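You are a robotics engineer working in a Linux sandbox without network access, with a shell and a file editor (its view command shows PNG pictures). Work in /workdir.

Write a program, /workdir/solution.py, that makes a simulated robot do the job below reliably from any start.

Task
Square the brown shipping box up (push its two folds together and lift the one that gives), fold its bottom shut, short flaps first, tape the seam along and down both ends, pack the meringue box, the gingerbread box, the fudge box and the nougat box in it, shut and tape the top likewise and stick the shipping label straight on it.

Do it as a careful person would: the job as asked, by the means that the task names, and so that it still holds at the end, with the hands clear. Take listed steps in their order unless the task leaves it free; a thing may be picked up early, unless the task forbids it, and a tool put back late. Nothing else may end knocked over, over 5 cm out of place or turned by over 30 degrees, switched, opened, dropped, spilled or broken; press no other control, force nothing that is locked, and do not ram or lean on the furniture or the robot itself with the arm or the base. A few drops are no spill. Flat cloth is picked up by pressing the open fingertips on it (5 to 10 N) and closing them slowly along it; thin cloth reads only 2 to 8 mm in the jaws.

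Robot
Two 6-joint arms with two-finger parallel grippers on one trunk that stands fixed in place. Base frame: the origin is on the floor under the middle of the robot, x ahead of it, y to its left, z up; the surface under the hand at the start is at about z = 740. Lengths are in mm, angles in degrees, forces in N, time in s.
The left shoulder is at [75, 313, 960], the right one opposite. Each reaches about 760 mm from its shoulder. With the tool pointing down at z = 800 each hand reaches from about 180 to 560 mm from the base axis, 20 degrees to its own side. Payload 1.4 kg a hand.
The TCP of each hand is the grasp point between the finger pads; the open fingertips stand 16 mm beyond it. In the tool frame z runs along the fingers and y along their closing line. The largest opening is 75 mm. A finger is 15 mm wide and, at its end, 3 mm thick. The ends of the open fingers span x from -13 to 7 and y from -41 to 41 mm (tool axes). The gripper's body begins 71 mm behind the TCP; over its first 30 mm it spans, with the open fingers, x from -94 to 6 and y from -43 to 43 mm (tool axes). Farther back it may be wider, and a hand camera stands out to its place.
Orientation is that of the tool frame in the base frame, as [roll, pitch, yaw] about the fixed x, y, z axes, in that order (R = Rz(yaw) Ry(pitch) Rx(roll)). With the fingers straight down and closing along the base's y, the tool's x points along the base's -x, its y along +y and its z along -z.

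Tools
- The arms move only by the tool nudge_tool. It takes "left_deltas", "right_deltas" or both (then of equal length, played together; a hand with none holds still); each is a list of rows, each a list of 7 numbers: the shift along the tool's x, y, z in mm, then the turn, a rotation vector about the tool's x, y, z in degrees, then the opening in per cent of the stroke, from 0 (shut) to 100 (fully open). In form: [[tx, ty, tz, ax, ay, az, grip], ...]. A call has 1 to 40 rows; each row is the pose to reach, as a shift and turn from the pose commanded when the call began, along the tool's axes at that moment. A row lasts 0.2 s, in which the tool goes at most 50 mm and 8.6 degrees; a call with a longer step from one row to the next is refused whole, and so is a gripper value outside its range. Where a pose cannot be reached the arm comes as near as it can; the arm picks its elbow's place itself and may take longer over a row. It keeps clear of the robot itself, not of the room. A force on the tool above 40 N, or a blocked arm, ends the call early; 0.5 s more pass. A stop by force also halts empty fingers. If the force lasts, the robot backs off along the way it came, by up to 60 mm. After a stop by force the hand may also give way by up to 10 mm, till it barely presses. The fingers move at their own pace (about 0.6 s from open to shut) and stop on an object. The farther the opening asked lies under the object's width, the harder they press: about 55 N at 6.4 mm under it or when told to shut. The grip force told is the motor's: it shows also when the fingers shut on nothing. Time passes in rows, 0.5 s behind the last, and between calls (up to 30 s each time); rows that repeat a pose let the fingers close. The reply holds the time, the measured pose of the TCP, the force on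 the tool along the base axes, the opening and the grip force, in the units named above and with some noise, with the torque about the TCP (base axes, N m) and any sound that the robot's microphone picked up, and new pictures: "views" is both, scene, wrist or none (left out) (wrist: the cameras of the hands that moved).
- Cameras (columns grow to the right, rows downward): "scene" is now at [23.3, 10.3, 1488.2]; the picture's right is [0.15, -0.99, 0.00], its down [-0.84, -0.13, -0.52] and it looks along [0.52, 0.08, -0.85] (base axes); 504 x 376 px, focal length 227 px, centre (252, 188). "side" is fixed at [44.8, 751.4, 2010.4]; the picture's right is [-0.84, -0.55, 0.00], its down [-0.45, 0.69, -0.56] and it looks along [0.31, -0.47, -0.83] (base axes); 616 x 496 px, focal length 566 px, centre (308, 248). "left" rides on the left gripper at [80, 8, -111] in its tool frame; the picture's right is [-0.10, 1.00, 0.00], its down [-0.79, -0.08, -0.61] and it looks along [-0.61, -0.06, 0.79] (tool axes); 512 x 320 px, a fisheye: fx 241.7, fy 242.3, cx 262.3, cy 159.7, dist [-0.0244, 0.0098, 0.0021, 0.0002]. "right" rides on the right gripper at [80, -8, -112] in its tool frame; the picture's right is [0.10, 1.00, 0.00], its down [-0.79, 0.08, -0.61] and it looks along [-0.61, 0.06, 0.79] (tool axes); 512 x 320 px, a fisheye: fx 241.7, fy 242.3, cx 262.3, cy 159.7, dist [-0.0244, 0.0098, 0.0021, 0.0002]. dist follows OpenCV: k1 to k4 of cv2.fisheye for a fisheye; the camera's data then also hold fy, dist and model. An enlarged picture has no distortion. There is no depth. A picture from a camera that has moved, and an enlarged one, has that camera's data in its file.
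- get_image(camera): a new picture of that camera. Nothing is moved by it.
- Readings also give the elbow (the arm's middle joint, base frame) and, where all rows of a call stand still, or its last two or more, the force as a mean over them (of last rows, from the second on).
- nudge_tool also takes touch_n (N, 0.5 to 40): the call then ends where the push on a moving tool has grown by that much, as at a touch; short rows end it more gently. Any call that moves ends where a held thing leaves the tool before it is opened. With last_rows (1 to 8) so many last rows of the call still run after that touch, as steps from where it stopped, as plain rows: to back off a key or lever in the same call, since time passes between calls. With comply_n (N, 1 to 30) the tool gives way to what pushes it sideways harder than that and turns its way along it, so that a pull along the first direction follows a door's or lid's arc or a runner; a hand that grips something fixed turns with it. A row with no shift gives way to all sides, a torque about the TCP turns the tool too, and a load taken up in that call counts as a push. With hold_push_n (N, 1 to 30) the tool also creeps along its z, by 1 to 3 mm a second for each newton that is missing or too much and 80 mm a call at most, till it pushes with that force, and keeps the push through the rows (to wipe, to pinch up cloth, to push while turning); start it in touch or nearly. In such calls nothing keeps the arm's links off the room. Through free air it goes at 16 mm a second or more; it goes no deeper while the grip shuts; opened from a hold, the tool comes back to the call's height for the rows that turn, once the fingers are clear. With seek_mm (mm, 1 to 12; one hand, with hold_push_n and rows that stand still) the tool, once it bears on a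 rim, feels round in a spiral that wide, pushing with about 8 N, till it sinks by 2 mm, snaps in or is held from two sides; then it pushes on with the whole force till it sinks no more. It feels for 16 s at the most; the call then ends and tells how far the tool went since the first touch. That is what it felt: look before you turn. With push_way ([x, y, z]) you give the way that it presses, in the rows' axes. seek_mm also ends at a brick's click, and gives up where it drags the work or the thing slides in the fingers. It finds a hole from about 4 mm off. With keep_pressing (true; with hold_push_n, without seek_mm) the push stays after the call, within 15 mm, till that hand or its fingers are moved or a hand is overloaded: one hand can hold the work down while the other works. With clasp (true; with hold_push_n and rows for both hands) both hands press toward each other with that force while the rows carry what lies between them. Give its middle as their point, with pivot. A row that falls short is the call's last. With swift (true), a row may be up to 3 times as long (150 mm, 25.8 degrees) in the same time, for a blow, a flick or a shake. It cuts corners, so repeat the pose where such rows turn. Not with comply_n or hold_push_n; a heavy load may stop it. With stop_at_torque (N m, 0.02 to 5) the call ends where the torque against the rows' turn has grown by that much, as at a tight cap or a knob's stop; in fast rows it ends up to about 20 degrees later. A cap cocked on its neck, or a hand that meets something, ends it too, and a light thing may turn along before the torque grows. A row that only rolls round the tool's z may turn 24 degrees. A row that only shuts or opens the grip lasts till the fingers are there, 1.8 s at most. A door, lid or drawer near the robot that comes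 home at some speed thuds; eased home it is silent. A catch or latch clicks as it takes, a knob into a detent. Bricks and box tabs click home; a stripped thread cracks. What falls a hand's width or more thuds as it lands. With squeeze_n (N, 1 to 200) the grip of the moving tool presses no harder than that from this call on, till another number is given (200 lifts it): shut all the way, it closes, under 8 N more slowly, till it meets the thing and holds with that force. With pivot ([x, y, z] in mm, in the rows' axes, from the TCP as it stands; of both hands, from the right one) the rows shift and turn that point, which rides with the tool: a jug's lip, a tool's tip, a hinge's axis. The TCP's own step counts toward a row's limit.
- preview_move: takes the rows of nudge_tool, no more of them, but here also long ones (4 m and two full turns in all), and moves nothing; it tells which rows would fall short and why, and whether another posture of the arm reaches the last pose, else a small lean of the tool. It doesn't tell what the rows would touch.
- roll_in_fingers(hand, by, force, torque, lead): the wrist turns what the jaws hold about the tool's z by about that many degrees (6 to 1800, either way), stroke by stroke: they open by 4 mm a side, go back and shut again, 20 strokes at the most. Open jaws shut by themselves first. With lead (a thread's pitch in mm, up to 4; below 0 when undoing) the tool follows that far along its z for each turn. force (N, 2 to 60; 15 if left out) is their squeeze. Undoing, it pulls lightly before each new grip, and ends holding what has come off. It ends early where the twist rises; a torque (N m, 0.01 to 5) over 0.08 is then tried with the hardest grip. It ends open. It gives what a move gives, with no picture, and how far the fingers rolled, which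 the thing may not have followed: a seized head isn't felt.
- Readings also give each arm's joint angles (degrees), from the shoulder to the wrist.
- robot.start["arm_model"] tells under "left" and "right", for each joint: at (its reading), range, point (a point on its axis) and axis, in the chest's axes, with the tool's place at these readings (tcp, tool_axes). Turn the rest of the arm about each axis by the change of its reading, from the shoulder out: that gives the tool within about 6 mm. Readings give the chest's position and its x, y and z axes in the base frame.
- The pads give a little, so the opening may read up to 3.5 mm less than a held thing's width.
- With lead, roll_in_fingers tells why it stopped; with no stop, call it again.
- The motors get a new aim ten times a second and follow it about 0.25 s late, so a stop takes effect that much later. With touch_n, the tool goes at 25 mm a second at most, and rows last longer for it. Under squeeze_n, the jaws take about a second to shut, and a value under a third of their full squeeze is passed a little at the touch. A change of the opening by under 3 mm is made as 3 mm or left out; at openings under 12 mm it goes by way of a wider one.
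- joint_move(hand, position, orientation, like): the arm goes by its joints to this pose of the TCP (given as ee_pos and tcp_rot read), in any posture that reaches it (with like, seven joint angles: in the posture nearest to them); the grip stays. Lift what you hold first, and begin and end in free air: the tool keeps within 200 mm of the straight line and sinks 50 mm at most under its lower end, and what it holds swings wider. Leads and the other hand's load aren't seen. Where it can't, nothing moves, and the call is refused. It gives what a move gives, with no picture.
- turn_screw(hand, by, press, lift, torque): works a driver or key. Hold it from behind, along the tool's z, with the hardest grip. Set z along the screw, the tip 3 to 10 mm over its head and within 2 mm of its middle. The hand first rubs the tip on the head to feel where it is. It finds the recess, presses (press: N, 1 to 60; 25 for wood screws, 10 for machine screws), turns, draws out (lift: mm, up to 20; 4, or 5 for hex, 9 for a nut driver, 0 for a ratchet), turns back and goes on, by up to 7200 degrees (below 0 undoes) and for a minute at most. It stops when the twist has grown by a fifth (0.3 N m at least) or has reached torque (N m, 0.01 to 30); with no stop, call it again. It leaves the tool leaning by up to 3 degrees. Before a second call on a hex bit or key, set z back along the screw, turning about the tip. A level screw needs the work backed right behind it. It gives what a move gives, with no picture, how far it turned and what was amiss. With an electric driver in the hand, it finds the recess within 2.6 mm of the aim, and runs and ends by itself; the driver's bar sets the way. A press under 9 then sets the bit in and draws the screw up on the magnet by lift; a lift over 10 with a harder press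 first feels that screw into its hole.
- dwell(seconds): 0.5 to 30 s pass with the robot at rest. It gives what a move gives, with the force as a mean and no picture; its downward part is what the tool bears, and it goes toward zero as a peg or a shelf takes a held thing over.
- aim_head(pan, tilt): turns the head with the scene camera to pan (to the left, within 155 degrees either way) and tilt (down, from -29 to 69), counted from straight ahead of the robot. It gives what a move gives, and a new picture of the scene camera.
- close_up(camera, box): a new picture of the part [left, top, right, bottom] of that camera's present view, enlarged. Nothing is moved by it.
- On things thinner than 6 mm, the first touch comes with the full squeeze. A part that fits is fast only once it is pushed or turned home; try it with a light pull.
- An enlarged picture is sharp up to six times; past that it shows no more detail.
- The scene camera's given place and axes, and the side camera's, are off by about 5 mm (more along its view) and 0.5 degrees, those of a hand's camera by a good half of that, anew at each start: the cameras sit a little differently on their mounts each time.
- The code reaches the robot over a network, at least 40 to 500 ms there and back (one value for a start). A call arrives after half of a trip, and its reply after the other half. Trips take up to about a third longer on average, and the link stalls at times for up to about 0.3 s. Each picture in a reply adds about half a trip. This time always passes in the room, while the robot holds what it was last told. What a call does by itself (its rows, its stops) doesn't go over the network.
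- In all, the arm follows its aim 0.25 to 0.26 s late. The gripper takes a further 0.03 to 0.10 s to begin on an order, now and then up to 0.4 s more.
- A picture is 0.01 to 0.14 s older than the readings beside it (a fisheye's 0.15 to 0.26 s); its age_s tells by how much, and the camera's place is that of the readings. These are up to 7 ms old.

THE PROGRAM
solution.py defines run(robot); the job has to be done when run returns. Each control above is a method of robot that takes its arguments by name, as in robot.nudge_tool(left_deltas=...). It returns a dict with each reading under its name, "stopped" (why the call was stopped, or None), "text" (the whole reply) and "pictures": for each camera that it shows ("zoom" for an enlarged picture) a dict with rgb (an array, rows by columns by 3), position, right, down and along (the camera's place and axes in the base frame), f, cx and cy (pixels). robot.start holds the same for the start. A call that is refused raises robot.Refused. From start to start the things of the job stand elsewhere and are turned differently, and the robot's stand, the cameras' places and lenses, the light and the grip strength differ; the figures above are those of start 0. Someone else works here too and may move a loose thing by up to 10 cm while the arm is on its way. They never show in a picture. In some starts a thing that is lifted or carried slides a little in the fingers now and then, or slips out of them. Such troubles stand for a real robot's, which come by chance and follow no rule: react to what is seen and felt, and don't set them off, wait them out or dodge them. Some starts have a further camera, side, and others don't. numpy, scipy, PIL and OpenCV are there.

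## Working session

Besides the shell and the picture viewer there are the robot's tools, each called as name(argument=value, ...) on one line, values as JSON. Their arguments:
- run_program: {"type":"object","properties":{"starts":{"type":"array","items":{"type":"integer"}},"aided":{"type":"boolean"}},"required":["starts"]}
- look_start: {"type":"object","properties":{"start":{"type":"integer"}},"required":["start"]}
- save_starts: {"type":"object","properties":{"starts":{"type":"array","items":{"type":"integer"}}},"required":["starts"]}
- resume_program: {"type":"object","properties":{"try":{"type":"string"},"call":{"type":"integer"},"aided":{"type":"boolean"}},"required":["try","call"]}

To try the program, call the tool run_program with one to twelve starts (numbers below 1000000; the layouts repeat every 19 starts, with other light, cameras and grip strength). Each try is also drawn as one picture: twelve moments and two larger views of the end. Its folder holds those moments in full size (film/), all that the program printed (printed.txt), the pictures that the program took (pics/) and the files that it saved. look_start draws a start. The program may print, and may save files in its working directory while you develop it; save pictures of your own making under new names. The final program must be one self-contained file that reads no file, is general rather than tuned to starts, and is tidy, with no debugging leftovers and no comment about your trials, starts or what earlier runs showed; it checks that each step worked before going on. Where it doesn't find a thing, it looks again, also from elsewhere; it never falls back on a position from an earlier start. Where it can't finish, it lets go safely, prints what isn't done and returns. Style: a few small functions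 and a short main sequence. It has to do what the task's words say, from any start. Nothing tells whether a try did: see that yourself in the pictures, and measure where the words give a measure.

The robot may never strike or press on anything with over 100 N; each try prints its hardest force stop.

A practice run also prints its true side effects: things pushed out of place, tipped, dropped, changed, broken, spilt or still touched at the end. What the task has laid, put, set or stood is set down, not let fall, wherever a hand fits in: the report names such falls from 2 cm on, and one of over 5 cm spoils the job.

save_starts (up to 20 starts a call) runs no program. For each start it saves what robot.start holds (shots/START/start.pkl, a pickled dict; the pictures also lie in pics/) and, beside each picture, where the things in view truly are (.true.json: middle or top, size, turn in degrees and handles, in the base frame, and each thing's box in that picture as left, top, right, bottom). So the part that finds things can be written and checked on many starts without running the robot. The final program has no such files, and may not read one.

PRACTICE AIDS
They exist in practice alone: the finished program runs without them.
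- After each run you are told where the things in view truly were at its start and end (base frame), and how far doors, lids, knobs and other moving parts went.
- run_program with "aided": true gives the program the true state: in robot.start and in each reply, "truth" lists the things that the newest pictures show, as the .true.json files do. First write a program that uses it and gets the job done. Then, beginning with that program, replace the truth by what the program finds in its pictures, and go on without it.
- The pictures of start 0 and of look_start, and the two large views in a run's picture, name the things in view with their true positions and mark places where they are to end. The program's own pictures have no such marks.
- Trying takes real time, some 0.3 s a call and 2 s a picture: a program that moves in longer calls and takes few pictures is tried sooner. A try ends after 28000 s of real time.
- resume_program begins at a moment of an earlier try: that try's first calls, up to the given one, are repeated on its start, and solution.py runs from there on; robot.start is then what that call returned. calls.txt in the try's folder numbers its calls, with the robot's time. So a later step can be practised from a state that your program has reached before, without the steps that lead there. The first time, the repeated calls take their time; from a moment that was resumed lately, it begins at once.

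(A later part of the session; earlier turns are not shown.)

```bash
cd /workdir; cat src/e_square.py src/f_clasp.py
```

```text
# ---------------------------------------------------------------- squaring up

SKEWS = (3, 90, 20, 50, 84, 96, 72, 61, 40, 30, 11)
LEDGE = 60.0     # where along the near edge the lower long flap is pinned


def pin(bench, out, z, roll, lean):
    """The left hand's shut tips, nearly upright, with their flush side so far from the upper short flap's near edge."""
    return bench @ hand((CARD - BRIM - 5.5 - out, LEDGE, z), 0, 76 - 0.3 * (155 - roll), roll, -lean)


def fork(bench, skew, along, pitch, lean):
    """The right hand with the right fold between its open fingers."""
    fold = np.array([along, -SLOT - 2 * SHORT * cos(skew), 2 * SHORT * sin(skew) + 2 * CARD])
    behind = np.interp(skew, (3, 90, 120, 150), (2, 3, 11, 24))
    return bench @ hand(fold - (0, behind, 14), pitch=pitch, lean=lean) @ shift(y=7.5 / sin(lean))


def pin_trouble(rig, bench, way):
    return rig.trouble("left", [pin(bench, 14, 5, *way), pin(bench, -20, 12, *way)], rig.around(BOX), 0)


def fork_trouble(rig, bench, stages, way=(-15, 80, 20)):
    forks = [fork(bench @ shift(y=y), skew, *way) for y, skew in stages]
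    return rig.trouble("right", forks, rig.around(BOX), 15 / sin(way[2]))


def forking(rig, bench, stages, alongs):
    """Where along the fold and how steeply the right hand best forks it; the fingers are set for that."""
    ways = [(along, pitch, lean) for lean in (24, 16) for pitch in (85, 78, 70, 92, 62, 54) for along in alongs]
    way = easiest(ways, lambda way: fork_trouble(rig, bench, stages, way))
    rig.grip({"left": 0, "right": 15 / sin(way[2])})
    return way


def slide_flat(rig, bench, spot):
    """Press on the flat box with both hands, and slide it to a spot."""
    def pressers(T, z=0, way=None):
        along, pitch = way or pressing
        return {side: T @ hand((along, 90 * sign, 12.5 + z), 0, pitch, lean=-12 * sign) for side, sign in WAYS.items()}

    pressing = easiest([(along, pitch) for along in (0, 35, -35, 70, 105) for pitch in (75, 84, 66)], lambda way: max(
        rig.trouble(side, [T], rig.around(BOX), 0) for P in (bench, spot) for z in (0, 80) for side, T in pressers(P, z, way).items()))
    rig.grip(dict.fromkeys(HANDS, 0))
    rig.travel(pressers(bench, 80))
    rig.move(pressers(bench, 15))
    confirm(rig, BOX)
    heights = rig.touch(pressers(bench))
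    starts, ends = ({side: shift(z=heights[side]) @ T for side, T in pressers(P).items()} for P in (bench, spot))
    rig.move(starts, 30, dict.fromkeys(HANDS, -7 * Z))
    for side in HANDS:
        rig.arms[side].trim = 2.8 * unit((ends[side] - starts[side])[:3, 3])
    rig.reach(ends, dict.fromkeys(HANDS, -7 * Z), within=5)
    dev(rig, "slid!")
    rig.ease({side: [rig.pose(side), shift(z=80) @ rig.pose(side)] for side in HANDS})
    rig.remember(BOX, spot, lying(3))
    rig.park()


def make_room(rig, bench):
    """Get the flat box to where both hands can get at it, unless it lies so; returns its bench frame."""
    def gap(spot, *but):
        return clearance(carried(spot, rim), [(T, half + 200 * Z) for T, half in rig.around(BOX, *but)])

    def crowding(spot, *but):
        gaps = [min(gap(between(bench, spot, t), *but), 12) for t in (0, 0.3, 0.6, 1)]
        return gaps[0] - min(gaps)

    def trouble(spot):
        forks = min(fork_trouble(rig, spot, [(-14, 2), (-142, 138)], (along, 78, 24)) for along in (-30, 25))
        stop = min(rig.trouble("left", [spot @ hand((along, FOLD + 24, 0), 0, 78)], rig.around(BOX), 0) for along in (-15, -38))
        pins = min(pin_trouble(rig, spot, (roll, 0)) for roll in (155, 145))
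        log("terms", *map(round, (pins, forks, stop, crowding(spot, *SWEETS), crowding(spot)))) if spot is shown_spot else None
        too_far = max(carried(spot, rim)[:, 0].max() - max(carried(bench, rim)[:, 0].max(), 590), 0)
        return 1.5 * pins + forks + stop + too_far + 1.5 * crowding(spot, *SWEETS) + 0.3 * crowding(spot)

    shown_spot = None
    rim = np.pad(dotted(oblong(BRIM, FOLD), 20)[0], ((0, 0), (0, 1)))
    spots = [shift(x, bench[1, 3] + y, TABLE) @ turn(Z, yaw) for x in range(425, 490, 15)
             for y in range(-60, 61, 12) for yaw in (-16, -8, 0, 8)]
    spot = easiest(sorted(spots, key=lambda spot: np.dot(apart(spot, shift(455, bench[1, 3] / 2, TABLE)), (1, 3))), trouble)
    shown_spot = spot
    for bearable in (5, 10, 16):
        log("room", spot[:2, 3], heading(spot[:3, 0]), round(trouble(bench)), round(trouble(spot)))
        if trouble(bench) < trouble(spot) + bearable and abs(heading(bench[:3, 0])) < 22:
            break
        slide_flat(rig, bench, spot)
        bench, _ = find_lying(rig, (3,))
        for name in SWEETS:
            if gap(bench, *set(SHAPES) - {name}) < 5:
                find(rig, name)
    return bench


def pin_ledge(rig, bench, way, top):
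    """From the top of the flat box, bring the left tips round onto the lower flap where it juts out."""
    def note(tag):
        log(tag, at(inv(bench), rig.pose("left")[:3, 3]) - (CARD - BRIM - 5.5, LEDGE, top))

    rig.ease({"left": [pin(bench, -18, top + 9, *way), pin(bench, 12, top + 9, *way), pin(bench, 12, top - 7, *way)]}, 40)
    rig.settle("left")
    note("outside")
    for out in (3, -8):
        rig.move({"left": pin(bench, out, top - 7, *way)}, 25)
        rig.settle("left")
        note("at")
    rig.touch({"left": pin(bench, -12, top - 8, *way)})
    note("landed")
    rig.bear({"left": rig.pose("left")}, {"left": 2 * bench[:3, 0] - 19 * Z})
    note("bearing")


def prise(rig, bench):
    """Take the folds off their dead centre: hold the lower layer down, push the right fold in and lift it."""
    pinning = easiest([(roll, lean) for roll in (155, 150, 145, 140) for lean in (0, 8)], lambda way: pin_trouble(rig, bench, way))
    way, inward = forking(rig, bench, [(-10, 2), (0, 42)], (-30, 0, 25)), bench[:3, :3] @ (-1.5, 6, 0)
    landing = {"left": pin(bench, -20, 12.5, *pinning), "right": fork(bench @ shift(y=-10), 2, *way)}
    rig.travel({side: shift(z=100) @ T for side, T in landing.items()})
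    rig.move({side: shift(z=22) @ T for side, T in landing.items()})
    confirm(rig, BOX)
    rig.settle(*HANDS)
    heights = rig.touch(landing)
    pin_ledge(rig, bench, pinning, 12.5 + heights["left"])
    level = shift(z=heights["right"]) @ bench
    dev(rig, "apart", "right")
    for down in (-0.5, 3):
        level = rig.bear({"right": fork(level, 2, *way)}, {"right": inward - down * Z})["right"] @ level
        dev(rig, "wedged", "right")
        check((inv(bench) @ level)[1, 3] < 17, "the box slides from under the left hand")
    for skew, speed in ((7, 15), (15, 30), (25, 50), (34, 50), (42, 50)):
        rig.move({"right": fork(level, skew, *way)}, speed, {"right": inward})
        dev(rig, "up%d" % skew, "right")
    rig.rest(6)
    dev(rig, "held!")
    rig.move({"right": [fork(level, skew, *way) for skew in (32, 19)]}, 60, {"right": inward / 4})
    off = fork(level @ shift(y=-8), 16, *way)
    rig.ease({"left": [rig.goal("left"), shift(z=100) @ rig.goal("left") @ shift(z=-20)], "right": [off, shift(z=100) @ off]}, 80)
    rig.park()


def erect(rig, bench, first):
    """Push the folds together, lift the right one and take it past square, since the card springs back."""
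    def slide(skew):
        return np.interp(skew, (max(first, 55), 100), (0, 2 * SHORT * (cos(first) - cos(85))))

    def stop(skew, way=None):
        along, pitch = way or stopping
        tip = (along, FOLD + 2 - slide(skew), np.interp(skew, (55, 70), (0, 22)))
        return levels["left"] @ hand(tip, pitch=pitch, lean=-np.interp(skew, (55, 85, 115), (0, 33, 53)))

    def lifter(skew):
        return fork(levels["right"] @ shift(y=-slide(skew)), skew, *way)

    left, levels = bench[:3, 1], dict.fromkeys(HANDS, bench)
    ways = [(along, pitch) for pitch in (85, 78, 70, 92, 62, 54) for along in (-15, 10, -38, 35)]
    stopping = easiest(ways, lambda way: rig.trouble(
        "left", [frame(12 * left) @ stop(first, way), stop(55, way), stop(115, way)], rig.around(BOX), 0))
    way = forking(rig, bench, [(-9, first), (-slide(90), 90), (-slide(138), 138)], (-15, 10, -38, 35))
    beside = {"left": frame(12 * left) @ stop(first), "right": frame(-9 * left) @ lifter(first)}
    rig.travel({side: shift(z=100) @ T for side, T in beside.items()})
    rig.move({side: shift(z=22) @ T for side, T in beside.items()})
    confirm(rig, BOX)
    rig.settle(*HANDS)
    rig.move({"right": shift(z=-3) @ beside["right"]}, 40)
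    if first < 55:
        levels["left"] = shift(z=rig.touch({"left": beside["left"]})["left"]) @ bench
        rig.move({"left": stop(first)}, 30)
    slips = rig.bear({"left": stop(first), "right": shift(z=-3) @ lifter(first)},
                     {"left": -4 * left - 5 * Z * (first < 55), "right": 4 * left})
    levels = {side: frame(left * (slips[side][:3, 3] @ left)) @ levels[side] for side in HANDS}
    dev(rig, "squeeze")
    for skew in (skew for skew in (12, 25, 40, 55, 70, 85, 100, 115) if skew > first + 4):
        ahead, down = np.interp(skew, (100, 115), (4, 3)), np.interp(skew, (12, 70, 100, 115), (0, 2, 4, 6))
        rig.move({"left": stop(skew), "right": lifter(skew)}, 60,
                 {"left": -ahead * left - 5 * Z * (skew <= 55), "right": ahead * left - down * Z})
        dev(rig, "th%d" % skew)
        if skew == 55:
            check(find_lying(rig, (55, 45, 17))[1] > 17, "the folds don't give")
    rig.move({"right": lifter(115)}, push={"right": left - 7 * Z})
    rig.ease({"left": [stop(115) @ shift(z=-10), shift(z=20) @ stop(115) @ shift(z=-60)]}, 100)
    rig.remember(BOX, bench @ shift(y=-slide(115)), lying(115))
    rig.park("left")
    for skew, down in ((125, 5), (140, 3)):
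        rig.move({"right": lifter(skew)}, 60, {"right": 0.5 * left - down * Z})
    rig.rest(22)
    dev(rig, "held!")
    rig.ease({"right": [lifter(125), lifter(110), lifter(95), frame(40 * Z - 40 * left) @ lifter(90)]})
    rig.remember(BOX, rig.places[BOX], lying(90))
    rig.park()


def square_up(rig):
    bench, skew = find_lying(rig, SKEWS)
    if skew < 10:
        prise(rig, make_room(rig, bench))
        bench, skew = find_lying(rig, (17, 3, 7, 12, 23, 30))
        check(skew > 5, "the folds stay flat")
    if skew < 80:
        erect(rig, bench, skew)
        check(find_lying(rig, SKEWS)[1] > 80, "the box doesn't stay square")

# ---------------------------------------------------------------- turning the box over

def clasping(seat, right, along, height, gap=0):
    """The hands with their tips on the long walls, so far along the seam from the middle and so high over the table.

    The pads only grip with the fingers nearly square to the wall; right is the right hand's heading and pitch.
    """
    T, slants = shift(z=TABLE + height - seat[2, 3]) @ seat @ turn(Z, -90) @ shift(along), {"left": (22, 63), "right": right}
    return {side: T @ turn(X, -90 * way) @ hand((0, 0, SHORT + CARD + 1 + gap), *slants[side], lean=7 * way)
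            for side, way in WAYS.items()}


def carry(rig, seat, *hold):
    """Take the box along between the tips, which are kept in line."""
    rig.reach(clasping(seat, *hold), {side: -7.5 * way * seat[:3, 0] for side, way in WAYS.items()}, most=4, within=5)
    dev(rig, "carry %d" % hold[2])


def clasp(rig, *hold):
    rig.move(clasping(*hold, 14), 100)
    rig.move(clasping(*hold, 7), 60)
    rig.settle(*HANDS)
    carry(rig, *hold)


def unclasp(rig, seat, right, along, height):
    rig.move(clasping(seat, right, along, height - 10), 30)
    dev(rig, "down!")
    rig.ease(clasping(seat, right, along, height - 2))
    rig.move(clasping(seat, right, along, height, 14), 80)


def fetch(rig, seat, spot, right, along):
    """Clasp the box above its weight and carry it to a spot; returns its seat there."""
    spot = shift(z=seat[2, 3] - spot[2, 3]) @ spot
    clasp(rig, seat, right, along, 162)
    for part in (0, 0.5, 1):
        carry(rig, between(seat, spot, part), right, along, 168)
    unclasp(rig, spot, right, along, 162)
    rig.remember(BOX, spot, rig.shapes[BOX])
    return confirm(rig, BOX)


def tumble(rig, seat, right, along, height, reach):
    """Clasp the box behind its weight and lift it, so that it swings a quarter turn over its edge so far ahead."""
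    top = np.hypot(reach, height) + 8
    clasp(rig, seat, right, along, height)
    for ahead, z in ((0, height + 20), (0, top - 18), (0, top), (25, top - 14), (42, reach + 10)):
        carry(rig, seat, right, along + ahead, z)
    unclasp(rig, seat, right, along + 45, reach)
    rig.move(clasping(seat, right, along + 45, 160, 35), 100)


def turning_place(rig):
    """Where the box is best turned over, and how the right hand holds it there."""
    def trouble(place):
        holds = [clasping(*place, *hold) for hold in ((-50, 106, 0), (-50, 106, 14), (-48, 206, 0), (0, 104, 0), (0, 110, 14))]
        return sum(rig.trouble(side, [hold[side] for hold in holds], rig.around(BOX), 0) for side in HANDS)

    ways = ((410, 80, (30, 112)), (400, 90, (-22, 63)), (385, 90, (-22, 63)))
    return easiest([(shift(x, y, TABLE + BRIM) @ turn(Z, yaw), right)
                    for y in (-5, 15, -35, 35) for x, yaw, right in ways], trouble)


def how_turned(rig):
    """By how many quarter turns the box with the taped bottom has been turned over; also returns its seat."""
    shapes = standing(SHUT, OPEN), box_shape(aim((0, 0, 0), -Y, Z), LONG + CARD, SHUT, OPEN)
    turns, seat, _ = search(rig, dict(enumerate(shapes)))
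    rig.remember(BOX, seat, shapes[turns])
    return turns or 2 * (tape_gaps(rig, seat) > 12), seat


def turn_over(rig):
    """Carry the box to where the hands have room, and turn it end over end onto its taped bottom."""
    turns, seat = how_turned(rig)
    if turns < 2:
        spot, right = turning_place(rig)
        log("turning", spot[:2, 3], right)
        rig.grip(dict.fromkeys(HANDS, 0))
        rig.travel(clasping(seat, right, 0, 215, 35))
        seat = fetch(rig, confirm(rig, BOX), spot, right, -12 * turns)
        if not turns:
            tumble(rig, seat, right, -48, 112, 48 + LONG + CARD)
            turns, seat = how_turned(rig)
            check(turns == 1, "the box doesn't swing onto its end")
        tumble(rig, seat, right, -62, 108, 62 + LID)
        rig.park()
        check(how_turned(rig)[0] == 2, "the box doesn't swing onto its bottom")
    find_box(rig, SHUT, OPEN)
```

```bash
cd /workdir; cat src/g_flaps.py src/h_gun.py
```

```text
# ---------------------------------------------------------------- the flaps

# Pinches of a long flap: its wall, how far left of its middle, and how steep.
FAR, NEAR, UPRIGHT, HOIST = (2, 84, 22), (0, 84, 22), (0, 25, 62), (2, 25, 62)


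def pinching(seat, pinch, angle=0, out=0, above=0):
    """The left hand on a long flap that is folded by this angle."""
    wall, along, pitch = pinch
    return seat @ STANDING @ flap_frame(wall, angle) @ hand(((wall - 1) * (along + out), 0, 52 + above), 90 * wall, pitch)


def shut_on_flap(rig):
    rig.grip({"left": 0})
    dev(rig, "pinch %.1f" % rig.opening("left"))
    check(1.2 < rig.opening("left") < 7, "the fingers missed the flap")


def take_flap(rig, seat, pinch, angle):
    rig.grip({"left": 36})
    rig.travel({"left": pinching(seat, pinch, angle, 15, 55)})
    rig.settle("left")
    rig.move({"left": pinching(seat, pinch, angle)}, 50)
    rig.settle("left")
    shut_on_flap(rig)


def bend(rig, seat, pinch, first):
    """Roll a pinched long flap in as far as the arm allows, and wait for its crease to set; returns that angle."""
    angle = next((a for a in range(78, 54, -4) if rig.arms["left"].strain(pinching(seat, pinch, a)) < 9), 54)
    rig.move({"left": [pinching(seat, pinch, a) for a in np.linspace(first, angle, 6)]}, 60, {"left": -5 * Z})
    rig.reach({"left": pinching(seat, pinch, angle)}, {"left": -8 * Z}, most=3)
    rig.rest(6)
    dev(rig, "bent! %d" % angle)
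    return angle


def leave_flap(rig, seat, pinch, angle):
    rig.ease({"left": pinching(seat, pinch, angle)})
    rig.grip({"left": 26})
    clear = shift(z=12 + 0.6 * angle) @ pinching(seat, pinch, angle / 2, 22 + 30 * (pinch == HOIST), 30)
    rig.move({"left": [pinching(seat, pinch, angle, 20, 24), clear]}, 100)


def drag(rig, seat, spot, pinch, angle):
    """Drag the box to a spot by its pinched flap, and let go."""
    rig.ease({"left": [shift(z=8) @ pinching(between(seat, spot, t), pinch, angle) for t in np.linspace(0, 1, 5)]}, 50)
    rig.reach({"left": pinching(spot, pinch, angle)}, most=4)
    dev(rig, "moved!")
    leave_flap(rig, spot, pinch, angle)
    rig.remember(BOX, spot, rig.shapes[BOX], [box_room()])
    rig.park()


def stand_up(rig):
    """Tip the squared box up by its upper long flap, and stand it on its other end."""
    def tipped(angle):
        upper_wall = shift(0, SHORT - 2 * SHORT * cos(skew), 2 * SHORT * sin(skew) + CARD)
        return bench @ turn(Y, angle, BRIM * X) @ upper_wall @ shift(z=-SHORT) @ turn(Y, -90)

    def forked(angle, above=0):
        return frame(pinching(tipped(angle), HOIST, 0, 0, above)[:3, 3], pinching(tipped(tilt), HOIST)[:3, :3])

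    def hanging(t):
        seat, angle = between(tipped(tilt), spot, t), tilt + (90 - tilt) * t
        seat[2, 3] = TABLE + (SHORT + CARD) * cos(angle) + BRIM * sin(angle) + 18
        return seat

    skew, bench, _ = search(rig, {0: standing(OPEN, OPEN), **{skew: lying(skew) for skew in (90, 84, 96)}})
    if skew:
        rig.remember(BOX, bench, lying(skew))
        spot, tilt = station(rig, *FOLDING, BRIM), np.interp(bench[0, 3], (450, 480), (30, 17))
        rig.grip({"left": 50})
        rig.travel({"left": shift(z=50) @ forked(0, 65)})
        confirm(rig, BOX)
        rig.move({"left": forked(0, 55)}, 100)
        rig.settle("left")
        rig.move({"left": [forked(angle) for angle in np.linspace(0, tilt, 4)]}, 60)
        rig.settle("left")
        dev(rig, "tipped")
        shut_on_flap(rig)
        rig.move({"left": [pinching(hanging(t), HOIST) for t in np.linspace(0, 1, 7)]}, 70, {"left": 1.5 * Z})
        dev(rig, "hangs!")
        drag(rig, spot, spot, HOIST, 0)
    find_box(rig, OPEN, OPEN)


def bring_box(rig, place, lower, *uppers):
    """Find the box, and drag it to a station unless it is there; returns its seat and its flaps' angles."""
    for _ in range(3):
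        seat, upper = find_box(rig, lower, *uppers)
        spot, angle = station(rig, *place, seat[2, 3] - TABLE), upper[0]
        if angle > 75 or (np.abs((spot - seat)[:2, 3]) < (18, 28)).all() and apart(seat, spot)[1] < 7:
            return seat, upper
        pinch = NEAR if angle > 25 else UPRIGHT
        take_flap(rig, seat, pinch, angle)
        drag(rig, seat, spot, pinch, angle)
    raise Miss("the box can't be brought to its place")


def fold_short(rig, lower):
    """Fold both short flaps together, so that their pushes cancel, and hold them far in till the creases set."""
    def hands(angle, gap=0):
        return {side: seat @ hand(at(STANDING @ flap_frame(wall, angle), (0, -CARD - gap, 53)) - 8 * X, 0, pitch, lean=lean)
                for side, wall, pitch, lean in (("left", 3, 67, -29), ("right", 1, 60, 29))}

    seat, upper = bring_box(rig, FOLDING, lower, OPEN, TUCKED, *LOPSIDED)
    first = max(min(upper[1::2]), 0)
    rig.grip(dict.fromkeys(HANDS, 0))
    rig.travel({side: shift(z=55) @ T for side, T in hands(first, 18).items()})
    confirm(rig, BOX)
    rig.move(hands(first, 18), 100)
    rig.settle(*HANDS)
    rig.move(hands(first), 40)
    angles = [first] + [a for a in (10, 20, 30, 45, 60, 75, 90, 105, 120, 132, 136) if a > first]
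    for before, angle in zip(angles, angles[1:]):
        swivels = {side: turn(way * seat[:3, 0], angle - before) for side, way in WAYS.items()}
        rig.move(hands(angle), 40, {side: at(swivels[side], rig.arms[side].firmer(9)) for side in HANDS})
        if angle in (30, 90, 120): dev(rig, "f%d" % angle)
    rig.rest(15)
    dev(rig, "held!")
    rig.ease(hands(96), 40)
    rig.move({side: frame(way * 60 * seat[:3, 1] + 130 * Z) @ rig.goal(side) for side, way in WAYS.items()})
    rig.park()
    check(min(find_box(rig, lower, OPEN, TUCKED, *LOPSIDED)[1][1::2]) > 68, "the short flaps don't stay in")


def crease_far(rig, seat, angle):
    """Crease the far long flap, while the right hand keeps the short flaps from jamming it."""
    holder = seat @ hand((-22, 0, DEEP - 4), 0, 60)
    rig.travel({"right": shift(z=25) @ holder @ shift(z=-100)})
    confirm(rig, BOX)
    rig.move({"right": shift(z=10) @ holder @ shift(z=-40)})
    rig.settle("right")
    rig.reach({"right": holder})
    take_flap(rig, seat, FAR, angle)
    angle = bend(rig, seat, FAR, angle)
    rig.ease({"right": shift(z=45) @ holder @ shift(z=-60)}, 120)
    rig.move({"left": pinching(seat, FAR, 0.6 * angle)}, 40, {"left": FREE})
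    leave_flap(rig, seat, FAR, 0.6 * angle)
    rig.park()


def crease_near(rig, seat, upper):
    """Crease the near long flap, while the right hand keeps the far one flat; then drag the box to where it is taped."""
    def presser(angle, gap=0, way=None):
        along, toward, pitch = way or pressing
        return seat @ hand(at(STANDING @ flap_frame(2, angle), (along, -CARD - gap, 62)), toward, pitch)

    ways = [(along, toward, pitch) for along in (-10, -25) for toward in (0, 12) for pitch in (63, 59)]
    pressing = easiest(ways, lambda way: rig.arms["right"].strain(shift(z=25) @ presser(upper[2], 0, way)))
    take_flap(rig, seat, NEAR, upper[0])
    rig.travel({"right": shift(z=25) @ presser(upper[2])})
    rig.settle("right")
    rig.move({"right": presser(upper[2])}, 40)
    for angle in np.linspace(upper[2], 90, 6):
        inward = min((90 - angle) / 2, 20)
        rig.reach({"right": presser(angle)}, {"right": -8 * (cos(inward) * Z + sin(inward) * seat[:3, 0])}, most=3, within=6)
        dev(rig, "press %d" % angle)
    rig.reach({"right": presser(90)}, {"right": -11 * Z})
    dev(rig, "flat!")
    check(apart(rig.pose("right"), presser(90))[0] < 22, "the right hand isn't on the far long flap")
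    angle = bend(rig, seat, NEAR, upper[0])
    rig.move({"right": presser(90)}, 40, {"right": -5 * Z})
    rig.ease({"right": [presser(70), presser(52, 5), presser(52, 5) @ shift(z=-80)]})
    dev(rig, "rightoff")
    rig.rest(2)
    drag(rig, seat, station(rig, *TAPING, seat[2, 3] - TABLE), NEAR, 0.6 * angle)


def fold_long(rig, lower):
    seat, upper = bring_box(rig, FOLDING, lower, TUCKED, HALF, CREASED)
    rig.grip({"right": 75})
    if upper[2] < 28:
        crease_far(rig, seat, upper[2])
        seat, upper = bring_box(rig, FOLDING, lower, TUCKED, HALF)
        check(upper[2] > 28, "the far long flap doesn't stay in")
    crease_near(rig, seat, upper)
    check(min(find_box(rig, lower, HALF, CREASED)[1]) > 28, "the near long flap doesn't stay in")

# ---------------------------------------------------------------- the tape gun

GUN_BALLS = [(-48, 0, 0, 22), (-10, 0, 0, 22), (30, 0, 0, 22), (*ROLL, 60), (185, -10, 0, 36), (*ROLLER, 28)]
WIELD = hand((45, 0, -10), 0, 88, 180)                # the right hand's grasp for taping
VISE = turn(X, 180) @ hand((0, 0, -10), 0, 90, 180)   # the left hand's, from the other side
SWAP = aim((330, 0, 1130), -Y, X)                     # where the grasp is changed


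def bear_gun(rig, side, grasp):
    check(17 < rig.opening(side) < 26, "the gun isn't in the fingers")
    rig.arms[side].hold(GUN, grasp, GUN_BALLS, 5.3, (100, 8, 0), ROLLER)


def see_gun(rig, side):
    """Look how far the gun has slipped along the pads, between which it also rocks; returns its pose."""
    arm, shape = rig.arms[side], SHAPES[GUN]
    rig.rest()
    guess = rig.pose(side) @ inv(arm.grasp)
    edges = Edges(rig.look(*middle(guess, shape)))
    gun, fit = locate(edges, shape.lines, guess, (12, 3, 10, 0, 12, 2), shape.solids, rig.blocks())
    if fit < 0.45:
        gun, fit = locate(edges, shape.lines, guess, (25, 4, 14, 0, 45, 3), shape.solids, rig.blocks())
    log("see gun", side, (inv(guess) @ gun)[:3, 3], rotvec(inv(guess) @ gun), round(fit, 2))
    check(fit > 0.3, "the gun can't be made out in the hand")
    slip = inv(guess) @ gun
    bear_gun(rig, side, inv(frame(slip[:3, 3] * (1, 0, 1)) @ turn(Y, rotvec(slip)[1])) @ arm.grasp)
    return gun


def hand_over(rig, giver, grasp):
    """Let the other hand take the gun in the air."""
    taker = OTHER[giver]
    rig.travel({giver: SWAP @ rig.arms[giver].grasp})
    rig.settle(giver)
    T = see_gun(rig, giver) @ grasp
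    rig.grip({taker: 75})
    rig.travel({taker: T @ shift(z=-65)})
    rig.settle(taker)
    rig.move({taker: T}, 50)
    rig.settle(taker)
    rig.grip({taker: 0})
    bear_gun(rig, taker, grasp)
    rig.arms[giver].hold()
    rig.take_up()
    rig.grip({giver: 60})
    rig.move({giver: rig.goal(giver) @ shift(z=-65)}, 80)


def lift_gun(rig):
    """Pick the gun up in a grasp in which the right hand reaches its place on the table."""
    gun = find(rig, GUN)
    grasp = rig.lifting = easiest([hand((38, 0, -10), 0, pitch) for pitch in (72, 80, 62, 54)], lambda grasp: rig.trouble(
        "right", [shift(z=z) @ gun @ grasp for z in (0, 110)], rig.around(GUN), 46))
    rig.grip({"right": 46})
    rig.travel({"right": shift(z=110) @ gun @ grasp})
    T = rig.remember(GUN, confirm(rig, GUN, "right"), SHAPES[GUN]) @ grasp
    rig.move({"right": shift(z=45) @ T})
    rig.settle("right")
    rig.move({"right": T}, 50)
    rig.settle("right")
    rig.grip({"right": 0})
    bear_gun(rig, "right", grasp)
    if rig.gun_home is None:
        rig.gun_home = rig.places[GUN]
    rig.remember(GUN, rig.gun_home, SHAPES[GUN])
    rig.ease({"right": [shift(z=20) @ T, shift(-15, 0, 120) @ T]})


def hold_gun(rig, grasp):
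    """Get the gun into the right hand in this grasp, with the left hand for a vise."""
    left, right = (rig.arms[side] for side in HANDS)
    if GUN not in (left.thing, right.thing):
        lift_gun(rig)
    for _ in range(3):
        if right.thing == GUN:
            rig.travel({"right": SWAP @ right.grasp})
            see_gun(rig, "right")
            far, angle = apart(right.grasp, grasp)
            if far < 14 and angle < 9:
                return rig.park("left")
            hand_over(rig, "right", shift(min(right.grasp[0, 3] - 46, 0)) @ VISE)
        hand_over(rig, "left", grasp)
    raise Miss("the gun doesn't sit right in the hand")


def put_gun(rig):
    """Lay the gun back in its place."""
    home, arm = rig.gun_home, rig.arms["right"]
    hold_gun(rig, rig.lifting)
    T = home @ arm.grasp
    rig.travel({"right": shift(z=110) @ T})
    rig.move({"right": shift(z=22) @ T}, 100)
    rig.settle("right")
    rig.move({"right": T}, 25)
    arm.hold()
    rig.take_up()
    rig.grip({"right": 46})
    rig.move({"right": shift(z=90) @ T}, 100)
    rig.park()
    far, angle = apart(find(rig, GUN), home)
    check(far < 25 and angle < 15, "the gun doesn't lie in its place")
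    rig.gun_home = None
```

```bash
cd /workdir; cat src/i_tape.py src/j_pack.py src/k_label.py src/m_main.py
```

```text
# ---------------------------------------------------------------- taping

# A seam frame lies on the middle of the seam: x toward the end nearer the robot, z up.
END, RIM = LONG + CARD, 12.0     # where the end walls are, and the roller's radius


def hold_shut(rig, seat, upper, lower):
    """Press both long flaps down with the left hand's two fingers; returns the seat, which shifts under that."""
    def holder(height, part=1):
        return seat @ shift(part * aside, 78, LID + height) @ turn(Y, part * lean) @ hand((0, 0, 0), -90, 62)

    aside = FLAP / 2 * (sin(upper[0]) - sin(upper[2]))
    near, far = ((SHORT - 37 + way * aside) * cos(angle) / sin(angle) for way, angle in ((1, upper[0]), (-1, upper[2])))
    lean, top = heading((75, near - far)) + 2, FLAP * cos(min(upper))
    rig.grip({"left": 75})
    rig.travel({"left": holder(85)})
    confirm(rig, BOX)
    rig.move({"left": holder(10 + top)}, 40)
    rig.settle("left")
    rig.move({"left": holder(top / 2)}, 40, {"left": -4 * Z})
    rig.move({"left": holder(top / 5, 0.3)}, 40, {"left": -12 * Z})
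    rig.arms["left"].grip = 64
    rig.move({"left": holder(0, 0)}, 40, {"left": -20 * Z})
    rig.rest()
    height = rig.pose("left")[2, 3] - seat[2, 3] - LID
    dev(rig, "shut! %.1f" % height)
    check(abs(height) < 12, "the long flaps don't go down")
    rig.move({"left": rig.pose("left")}, 30, {"left": -20 * Z - 4.5 * seat[:3, 1]})
    seat = find_box(rig, lower, SHUT)[0]
    check(abs((inv(seat) @ rig.pose("left"))[0, 3]) < 21, "a finger has missed its flap")
    return seat


def hold_down(rig, seat):
    """Press on the taped top with the left hand's tips, so that the box stays while its end is taped."""
    presser = seat @ hand((58, 15, LID + 2), -160, 62, -60)
    rig.grip({"left": 0})
    rig.travel({"left": shift(z=8) @ presser @ shift(z=-28)})
    rig.settle("left")
    rig.move({"left": presser}, 40)
    rig.bear({"left": presser}, {"left": -12 * Z})


def let_go(rig, away):
    rig.ease({"left": [rig.goal("left"), shift(z=30) @ rig.goal("left") @ shift(z=-away)]})
    rig.park("left")


def run_tape(rig, seat, upper, lower, force):
    """Roll the tape up the far end, along the seam and down the near end, and cut it there."""
    seam, arm, wall = seat @ shift(z=LID) @ turn(Z, 90), rig.arms["right"], END + RIM

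    def pose(s, z, slope):
        """The hand, with the roller at (s, z) and the handle rising at this slope behind it."""
        return seam @ aim((s, 0, z), Y, (-cos(slope), 0, -sin(slope))) @ frame(-ROLLER) @ arm.grasp

    def roller():
        return at(inv(seam) @ rig.pose("right"), arm.point)

    def note(*a):
        log(np.array(a, float), roller(), "trim", seam[:3, :3].T @ arm.trim, rig.sounds.count("rip"), rig.sounds.count("snap"), "L", at(inv(seam), rig.pose("left")[:3, 3]), *((seam[:3, :3].T @ rig.last[h + "_force"]).round() for h in HANDS))

    def bring(s, z, slope, ahead=0, down=0, within=2):
        rig.reach({"right": pose(s, z, slope)}, {"right": seam[:3, :3] @ (ahead, 0, -down)}, within=within)
        note(s, z, slope, ahead, down)

    def hover(s, z, slope):
        rig.ease({"right": pose(s, z, slope)}, 40)
        rig.settle("right")
        note(s, z, slope)

    def roll(s, z, slope, ahead=0, down=0):
        press = seam[:3, :3] @ (ahead, 0, -down)
        rig.move({"right": pose(s, z, slope)}, 30, {"right": press + arm.trim})
        note(s, z, slope, ahead, down)
        check(arm.catch_up(press, 8) < 35 and unit(press) @ seam[:3, :3] @ (roller() - (s, 0, z)) < 25,
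              "the roller has left its track")

    def land(s):
        """Set the roller on the top, as near to its edge as it stays."""
        for s in (s, s + 10):
            hover(s, RIM + 9, 97)
            bring(s, RIM, 97, 0, 2, within=3)
            bring(s, RIM, 97, 0, 6, within=3)
            if roller()[2] > 0:
                return bring(s, RIM, 97, 0, force, within=3)
            hover(far - 8, 24, 97)
        raise Miss("the roller finds no footing on the top")

    def lean_on(s, z, slope, way):
        """Press the roller on an end wall, harder and harder; returns where it feels the wall."""
        felt = []
        for ahead in (2, 4, 6, force - 2):
            bring(s, z, slope, way * ahead, within=4)
            felt.append(roller()[0] - 1.3 * way * ahead)
            if abs(felt[-1] - s) > 22:
                dev(rig, "slides!")
                rig.ease({"right": pose(s - 25 * way, z, slope)})
                raise Miss("the box slides away from the roller")
        return felt[-1]

    rig.travel({"right": pose(-wall - 35, 10, 97)})
    seat = hold_shut(rig, seat, upper, lower)
    rig.sounds = ""
    for aside in (0, 9, -9):
        seam = seat @ shift(aside, 0, LID) @ turn(Z, 90)
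        hover(-wall - 22, -68, 97)
        far = lean_on(-wall, -68, 97, 1)
        for z in (-57, -46, -35, -24, -13):
            roll(far, z, 97, force - 2)
        dev(rig, "wall1!")
        if "rip" in rig.sounds:
            break
        hover(-wall - 22, -20, 97)
    check("rip" in rig.sounds, "the tape doesn't take")
    bring(far, -8, 97, 5, within=4)
    bring(far - 1, -6, 97, 0.01, within=4)
    rig.press("left", -14 * Z)
    hover(far - 2, RIM + 9, 97)
    land(far + 31)
    for s in range(-87, 107, 12):
        roll(s, RIM, np.interp(s, (-99, -20, 50, 100), (97, 72, 55, 47)), 0, force)
        if s == -39:
            dev(rig, "mid!")
            let_go(rig, 40)
        if roller()[0] > 86:
            break
    hold_down(rig, seat)
    s += min(105 - roller()[0], 15)
    roll(s, RIM, 47, 0, force)
    bring(s, RIM + 1, 47, 0, 0.01, within=4)
    rig.press("left", -20 * Z + 4.5 * seat[:3, 1])
    hover(wall + 14, RIM + 4, 47)
    hover(wall + 12, -15, 47)
    near = lean_on(wall, -15, 47, -1)
    for z in (-27, -40, -53, -66):
        roll(near, z, 47, 2 - force)
    dev(rig, "down!")
    for slope in (53, 59):
        bring(near, -66, slope, -6, within=4)
    rig.ease({"right": [pose(wall + 30, -66, 60), pose(wall + 30, 40, 60)]}, 40)
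    let_go(rig, 0)


def tape_gaps(rig, seat):
    """How many centimetres of the seam and of the near end show no tape."""
    picture, seam = rig.look(at(seat, 30 * Z), 150), seat @ shift(z=LID) @ turn(Z, 90)
    line = [(s, 0) for s in range(-100, 105, 10)] + [(END, z) for z in (-12, -22, -32)]
    tint = tints(picture, at(seam, [[(s, y, z) for y in (-12, -8, 8, 12, -44, -36, 36, 44)] for s, z in line]))
    orange = tint[..., 0] - tint[..., 1]
    contrast = orange[:, :4].mean(1) - orange[:, 4:].mean(1)
    log("tape", (100 * contrast).round())
    return np.sum(contrast < 0.07)


def tape(rig, lower):
    """Tape the upper end; where that leaves gaps, once more and harder."""
    seat, upper = bring_box(rig, TAPING, lower, CREASED, SHUT)
    for force in (11, 14):
        hold_gun(rig, WIELD)
        run_tape(rig, seat, upper, lower, force)
        rig.park()
        seat, upper = find_box(rig, lower, SHUT, CREASED)
        if upper == SHUT and tape_gaps(rig, seat) < 2:
            return
    raise Miss("the tape has gaps")

# ---------------------------------------------------------------- packing

# Each hand packs two things side by side in the half of the box that is farther from it.
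BERTHS = (("left", 38), ("left", -38), ("right", 38), ("right", -38))
FLOOR = 2 * CARD - LID                                # the height of the box's floor in its seat


def take_sweet(rig, name, side):
    """Pick a sweet box up by its long sides, with the hand slanting along it."""
    (length, width, height), _ = SWEETS[name]

    def grasp(pitch, lean=0, end=0):
        return turn(Z, end) @ hand((length / 2 - 34, 0, max(height - 19, 12 + abs(lean) / 5)), 0, pitch, lean=lean)

    def trouble(way):
        poses = [shift(z=z) @ rig.places[name] @ grasp(*way) for z in (0, 30, 60, 90)]
        return rig.trouble(side, poses, rig.around(name), width + 24) + abs(way[1]) / 3

    way = easiest([(pitch, lean, end) for pitch in (57, 63, 51, 70, 45, 78, 39, 86)
                   for lean in (0, 10, -10, 20, -20) for end in (0, 180)], trouble)
    rig.grip({side: width + 24})
    rig.travel({side: shift(z=90) @ rig.places[name] @ grasp(*way)})
    T = confirm(rig, name, side) @ grasp(*way)
    rig.move({side: shift(z=32) @ T}, 100)
    rig.settle(side)
    rig.move({side: T}, 50)
    rig.settle(side)
    rig.grip({side: 0}, squeeze=22)
    rig.rest()
    dev(rig, "grip %.1f" % rig.opening(side))
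    check(-6 < rig.opening(side) - width < 6 + abs(way[1]) / 3, f"the fingers missed the {name}")
    rig.arms[side].hold(name, grasp(way[0]), [(x, 0, height / 2, 30) for x in (-28, 0, 28)])
    del rig.rooms[name]
    rig.taken = T
    rig.move({side: shift(z=90) @ T}, 100)


def put_back(rig, name, side):
    """Set a held sweet box down where it was taken, to take it anew."""
    rig.travel({side: shift(z=90) @ rig.taken})
    rig.move({side: shift(z=25) @ rig.taken}, 100)
    rig.settle(side)
    rig.move({side: rig.taken}, 25)
    rig.grip({side: rig.opening(side) + 24})
    rig.arms[side].hold()
    rig.move({side: shift(z=90) @ rig.taken}, 100)
    rig.park()


def stow(rig, name, seat, side, row):
    """Set a held sweet box down in its berth; the slanting hand only just fits in."""
    (length, width, _), _ = SWEETS[name]
    base, arm = seat @ turn(Z, -90 * WAYS[side]), rig.arms[side]
    pitch = np.clip(-np.degrees(np.arcsin(arm.grasp[2, 2])), 53, 63)
    ends = at(hand((0, 0, 0), 0, pitch) @ inv(arm.grasp), [(-length / 2, 0, 0), (length / 2, 0, 0)])

    def pose(height, back=0, slant=0):
        tip = (68 - 1.1 * (pitch - 57) - back, row, height + 3 - ends[:, 2].min())
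        T = base @ hand(tip, 0, pitch, lean=8 * np.sign(row))
        return turn(np.cross(T[:3, 3] - arm.pivots[0], Z) * (1, 1, 0) / 450, slant, T[:3, 3]) @ T

    slant = easiest((0, 5, 10, 15, 20), lambda slant: arm.strain(pose(BRIM + 20, 20, slant)))
    way = [pose(BRIM + 20, 20, slant), pose(BRIM - 45, 4, slant / 3), pose(BRIM - 110), pose(FLOOR + 12)]
    rig.travel({side: way[0]})
    confirm(rig, BOX)
    for T in way:
        rig.move({side: T}, 60)
        rig.settle(side)
        dev(rig, "in")
    rig.move({side: pose(FLOOR - 2)}, 25)
    rig.rest()
    high = rig.pose(side)[2, 3] - pose(FLOOR)[2, 3]
    dev(rig, "down! %.1f" % high)
    landed = abs(rig.opening(side) - width) < 8 and high < 15
    if landed:
        rig.grip({side: width + 9})
        arm.hold()
    rig.move({side: way[2::-1]}, 80)
    check(landed, f"the {name} didn't get down to the box's floor")


def pack(rig, name):
    for side in HANDS:
        if rig.arms[side].thing == name:
            put_back(rig, name, side)
    seat, _ = bring_box(rig, FOLDING, SHUT, OPEN)
    y = find(rig, name)[1, 3]
    berth = max(rig.berths, key=lambda berth: WAYS[berth[0]] * y)
    take_sweet(rig, name, berth[0])
    stow(rig, name, seat, *berth)
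    rig.berths.remove(berth)
    rig.park()

# ---------------------------------------------------------------- the label

LABELLED = shift(SHORT / 2, 0, LID) @ turn(Z, -90)    # the label's place in the box's seat


def take_label(rig):
    """Pinch the label's free end at a slant, in a grasp that also suits its spot, and peel it off the feeder."""
    def way(grasp):
        places = (-40, 35), (-35, -8), (0, -8), (0, 0), (3, 25), (10, 55), (-20, 100)
        return [label @ shift(x, 0, z) @ grasp for x, z in places]

    label, spot = find(rig, LABEL), rig.places[BOX] @ LABELLED
    grasps = [hand((-41, 0, 12.5), 0, 30, roll) @ turn(Y, veer) for veer in (0, -15, 15, -30, 30) for roll in (-90, 90)]
    grasp = easiest(grasps, lambda grasp: rig.trouble("left", way(grasp) + [spot @ grasp], rig.around(LABEL, BOX), 42))
    above, before, under, on, *peeling = way(grasp)
    rig.grip({"left": 42})
    rig.travel({"left": above})
    rig.move({"left": before}, 80)
    confirm(rig, LABEL)
    rig.settle("left")
    rig.move({"left": under}, 30)
    rig.settle("left")
    rig.grip({"left": 14})
    rig.move({"left": on}, 30)
    rig.settle("left")
    rig.grip({"left": 0})
    dev(rig, "pinch! %.1f" % rig.opening("left"), label[:3, 3], 110)
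    rig.arms["left"].hold(LABEL, grasp, [(x, 0, 0, 38) for x in (-19, 19)])
    rig.move({"left": peeling}, 30)
    rig.park()
    if label_shows(rig, label, 12)[1] > 0.78:
        rig.arms["left"].hold()
        raise Miss("the label stayed on the feeder")


def label_shows(rig, guess, spread):
    """Where a label lies near a guess, and how well its edges show."""
    T, fit = locate(Edges(rig.look(guess[:3, 3], 110)), SHAPES[LABEL].lines, guess, (spread, spread, 0, 0, 0, 20))
    log("label", (inv(guess) @ T)[:3, 3], round(apart(T, guess)[1], 1), round(fit, 2))
    return T, fit


def lay_label(rig, label):
    """Lay the held label down, far end first; the fingers stay on its near end."""
    grasp = rig.arms["left"].grasp
    rig.travel({"left": label @ shift(22, 0, 100) @ grasp})
    confirm(rig, BOX)
    for x, z in ((22, 62), (19, 50), (10, 30), (3, 12), (0, 2)):
        rig.move({"left": label @ shift(x, 0, z) @ grasp}, 30)
        rig.settle("left")
    rig.arms["left"].hold()
    dev(rig, "laid!", None, 130)


def press_label(rig, label):
    """Press the label on with the right hand's tips; the left hand lets go of it on the way."""
    def dab(x):
        T = label @ hand((x, 0, 0), *way)
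        rig.move({"right": shift(z=14) @ T}, 80)
        rig.settle("right")
        rig.move({"right": T}, 30)
        rig.reach({"right": T}, {"right": -10 * Z})
        dev(rig, "dab", None, 110)

    def lift(height):
        rig.ease({"right": [rig.goal("right"), shift(z=height) @ rig.goal("right")]})

    def trouble(way):
        T = label @ hand((5, 0, 0), *way)
        return right.strain(T) + max(25 - spacing(right.balls(right.solve(T)[0]), left.balls(left.goal)), 0)

    left, right = (rig.arms[side] for side in HANDS)
    way = easiest([(toward, pitch, roll) for roll in (0, 40, -40) for pitch in (60, 54) for toward in (60, 90, 120, 150)], trouble)
    rig.grip({"right": 0})
    rig.travel({"right": label @ hand((38, 0, 60), *way)})
    dab(38)
    lift(16)
    dab(5)
    if rig.busy(["left"]):
        rig.grip({"left": 13})
        rig.move({"left": [label @ shift(x, 0, z) @ inv(label) @ rig.goal("left") for x, z in ((-35, 2), (-50, 68))]}, 30)
        rig.park("left")
    lift(16)
    dab(-38)
    lift(40)
    rig.park()


def stick_label(rig):
    """Stick the label on the left half of the top, along the seam."""
    spot = find_box(rig, SHUT, SHUT)[0] @ LABELLED
    if rig.arms["left"].thing != LABEL and label_shows(rig, spot, 25)[1] < 0.6:
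        take_label(rig)
    if rig.arms["left"].thing == LABEL:
        lay_label(rig, spot)
    press_label(rig, spot)
    spot = find_box(rig, SHUT, SHUT)[0] @ LABELLED
    label, fit = label_shows(rig, spot, 25)
    check(fit > 0.6 and apart(label, spot)[1] < 8, "the label doesn't lie straight on the box")

# ---------------------------------------------------------------- the job

def look_round(rig):
    """Park the arms, learn the head's height over the table from the flat box, and find the things."""
    for side in HANDS:
        rig.anchor(side)
    rig.swing(dict.fromkeys(HANDS, PARKED))
    rig.camera = rig.note(rig.robot.aim_head(pan=0, tilt=55))["pictures"]["scene"]
    bench, _ = find_lying(rig, (3,))
    shape = lying(2)
    seen, _ = locate(Edges(rig.look(bench[:3, 3], 165)), shape.lines, bench, (12, 12, 18, 1, 1, 1), shape.solids, rig.blocks())
    rig.camera_error = shift(z=TABLE - seen[2, 3]) @ rig.camera_error
    log("camera z", TABLE - seen[2, 3])
    pictures = survey(rig)
    for name in SHAPES:
        if not pick_out(rig, name, pictures):
            find(rig, name)


def closing(end, lower):
    return [(f"fold the {end}'s short flaps", fold_short, lower), (f"fold the {end}'s long flaps", fold_long, lower),
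            (f"tape the {end}", tape, lower), ("put the tape gun back", put_gun)]


STEPS = [("find the things", look_round), *((f"calibrate the {side} arm", calibrate, side) for side in HANDS),
         ("square the box up", square_up), ("stand it bottom up", stand_up), *closing("bottom", OPEN),
         ("turn the box over", turn_over), *((f"pack the {name}", pack, name) for name in SWEETS),
         *closing("top", SHUT), ("stick the label on", stick_label)]


TRIES = 6


def attempt(rig, step, *arguments):
    """Try a step up to six times, with the hands drawn back in between; returns what went wrong last, if it failed."""
    for _ in range(TRIES):
        try:
            step(rig, *arguments)
            return None
        except (Miss, rig.robot.Refused) as miss:
            log("MISS", step.__name__, miss)
            trouble = str(miss)
        if step is not Rig.withdraw:
            attempt(rig, Rig.withdraw)
    return trouble


def run(robot):
    rig = Rig(robot)
    for i, (name, step, *arguments) in enumerate(STEPS):
        trouble = attempt(rig, step, *arguments)
        if trouble:
            if GUN in (arm.thing for arm in rig.arms.values()):
                attempt(rig, put_gun)
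            print(f"Stopped, because {trouble}. Not done:", "; ".join(name for name, *_ in STEPS[i:]))
            return
```

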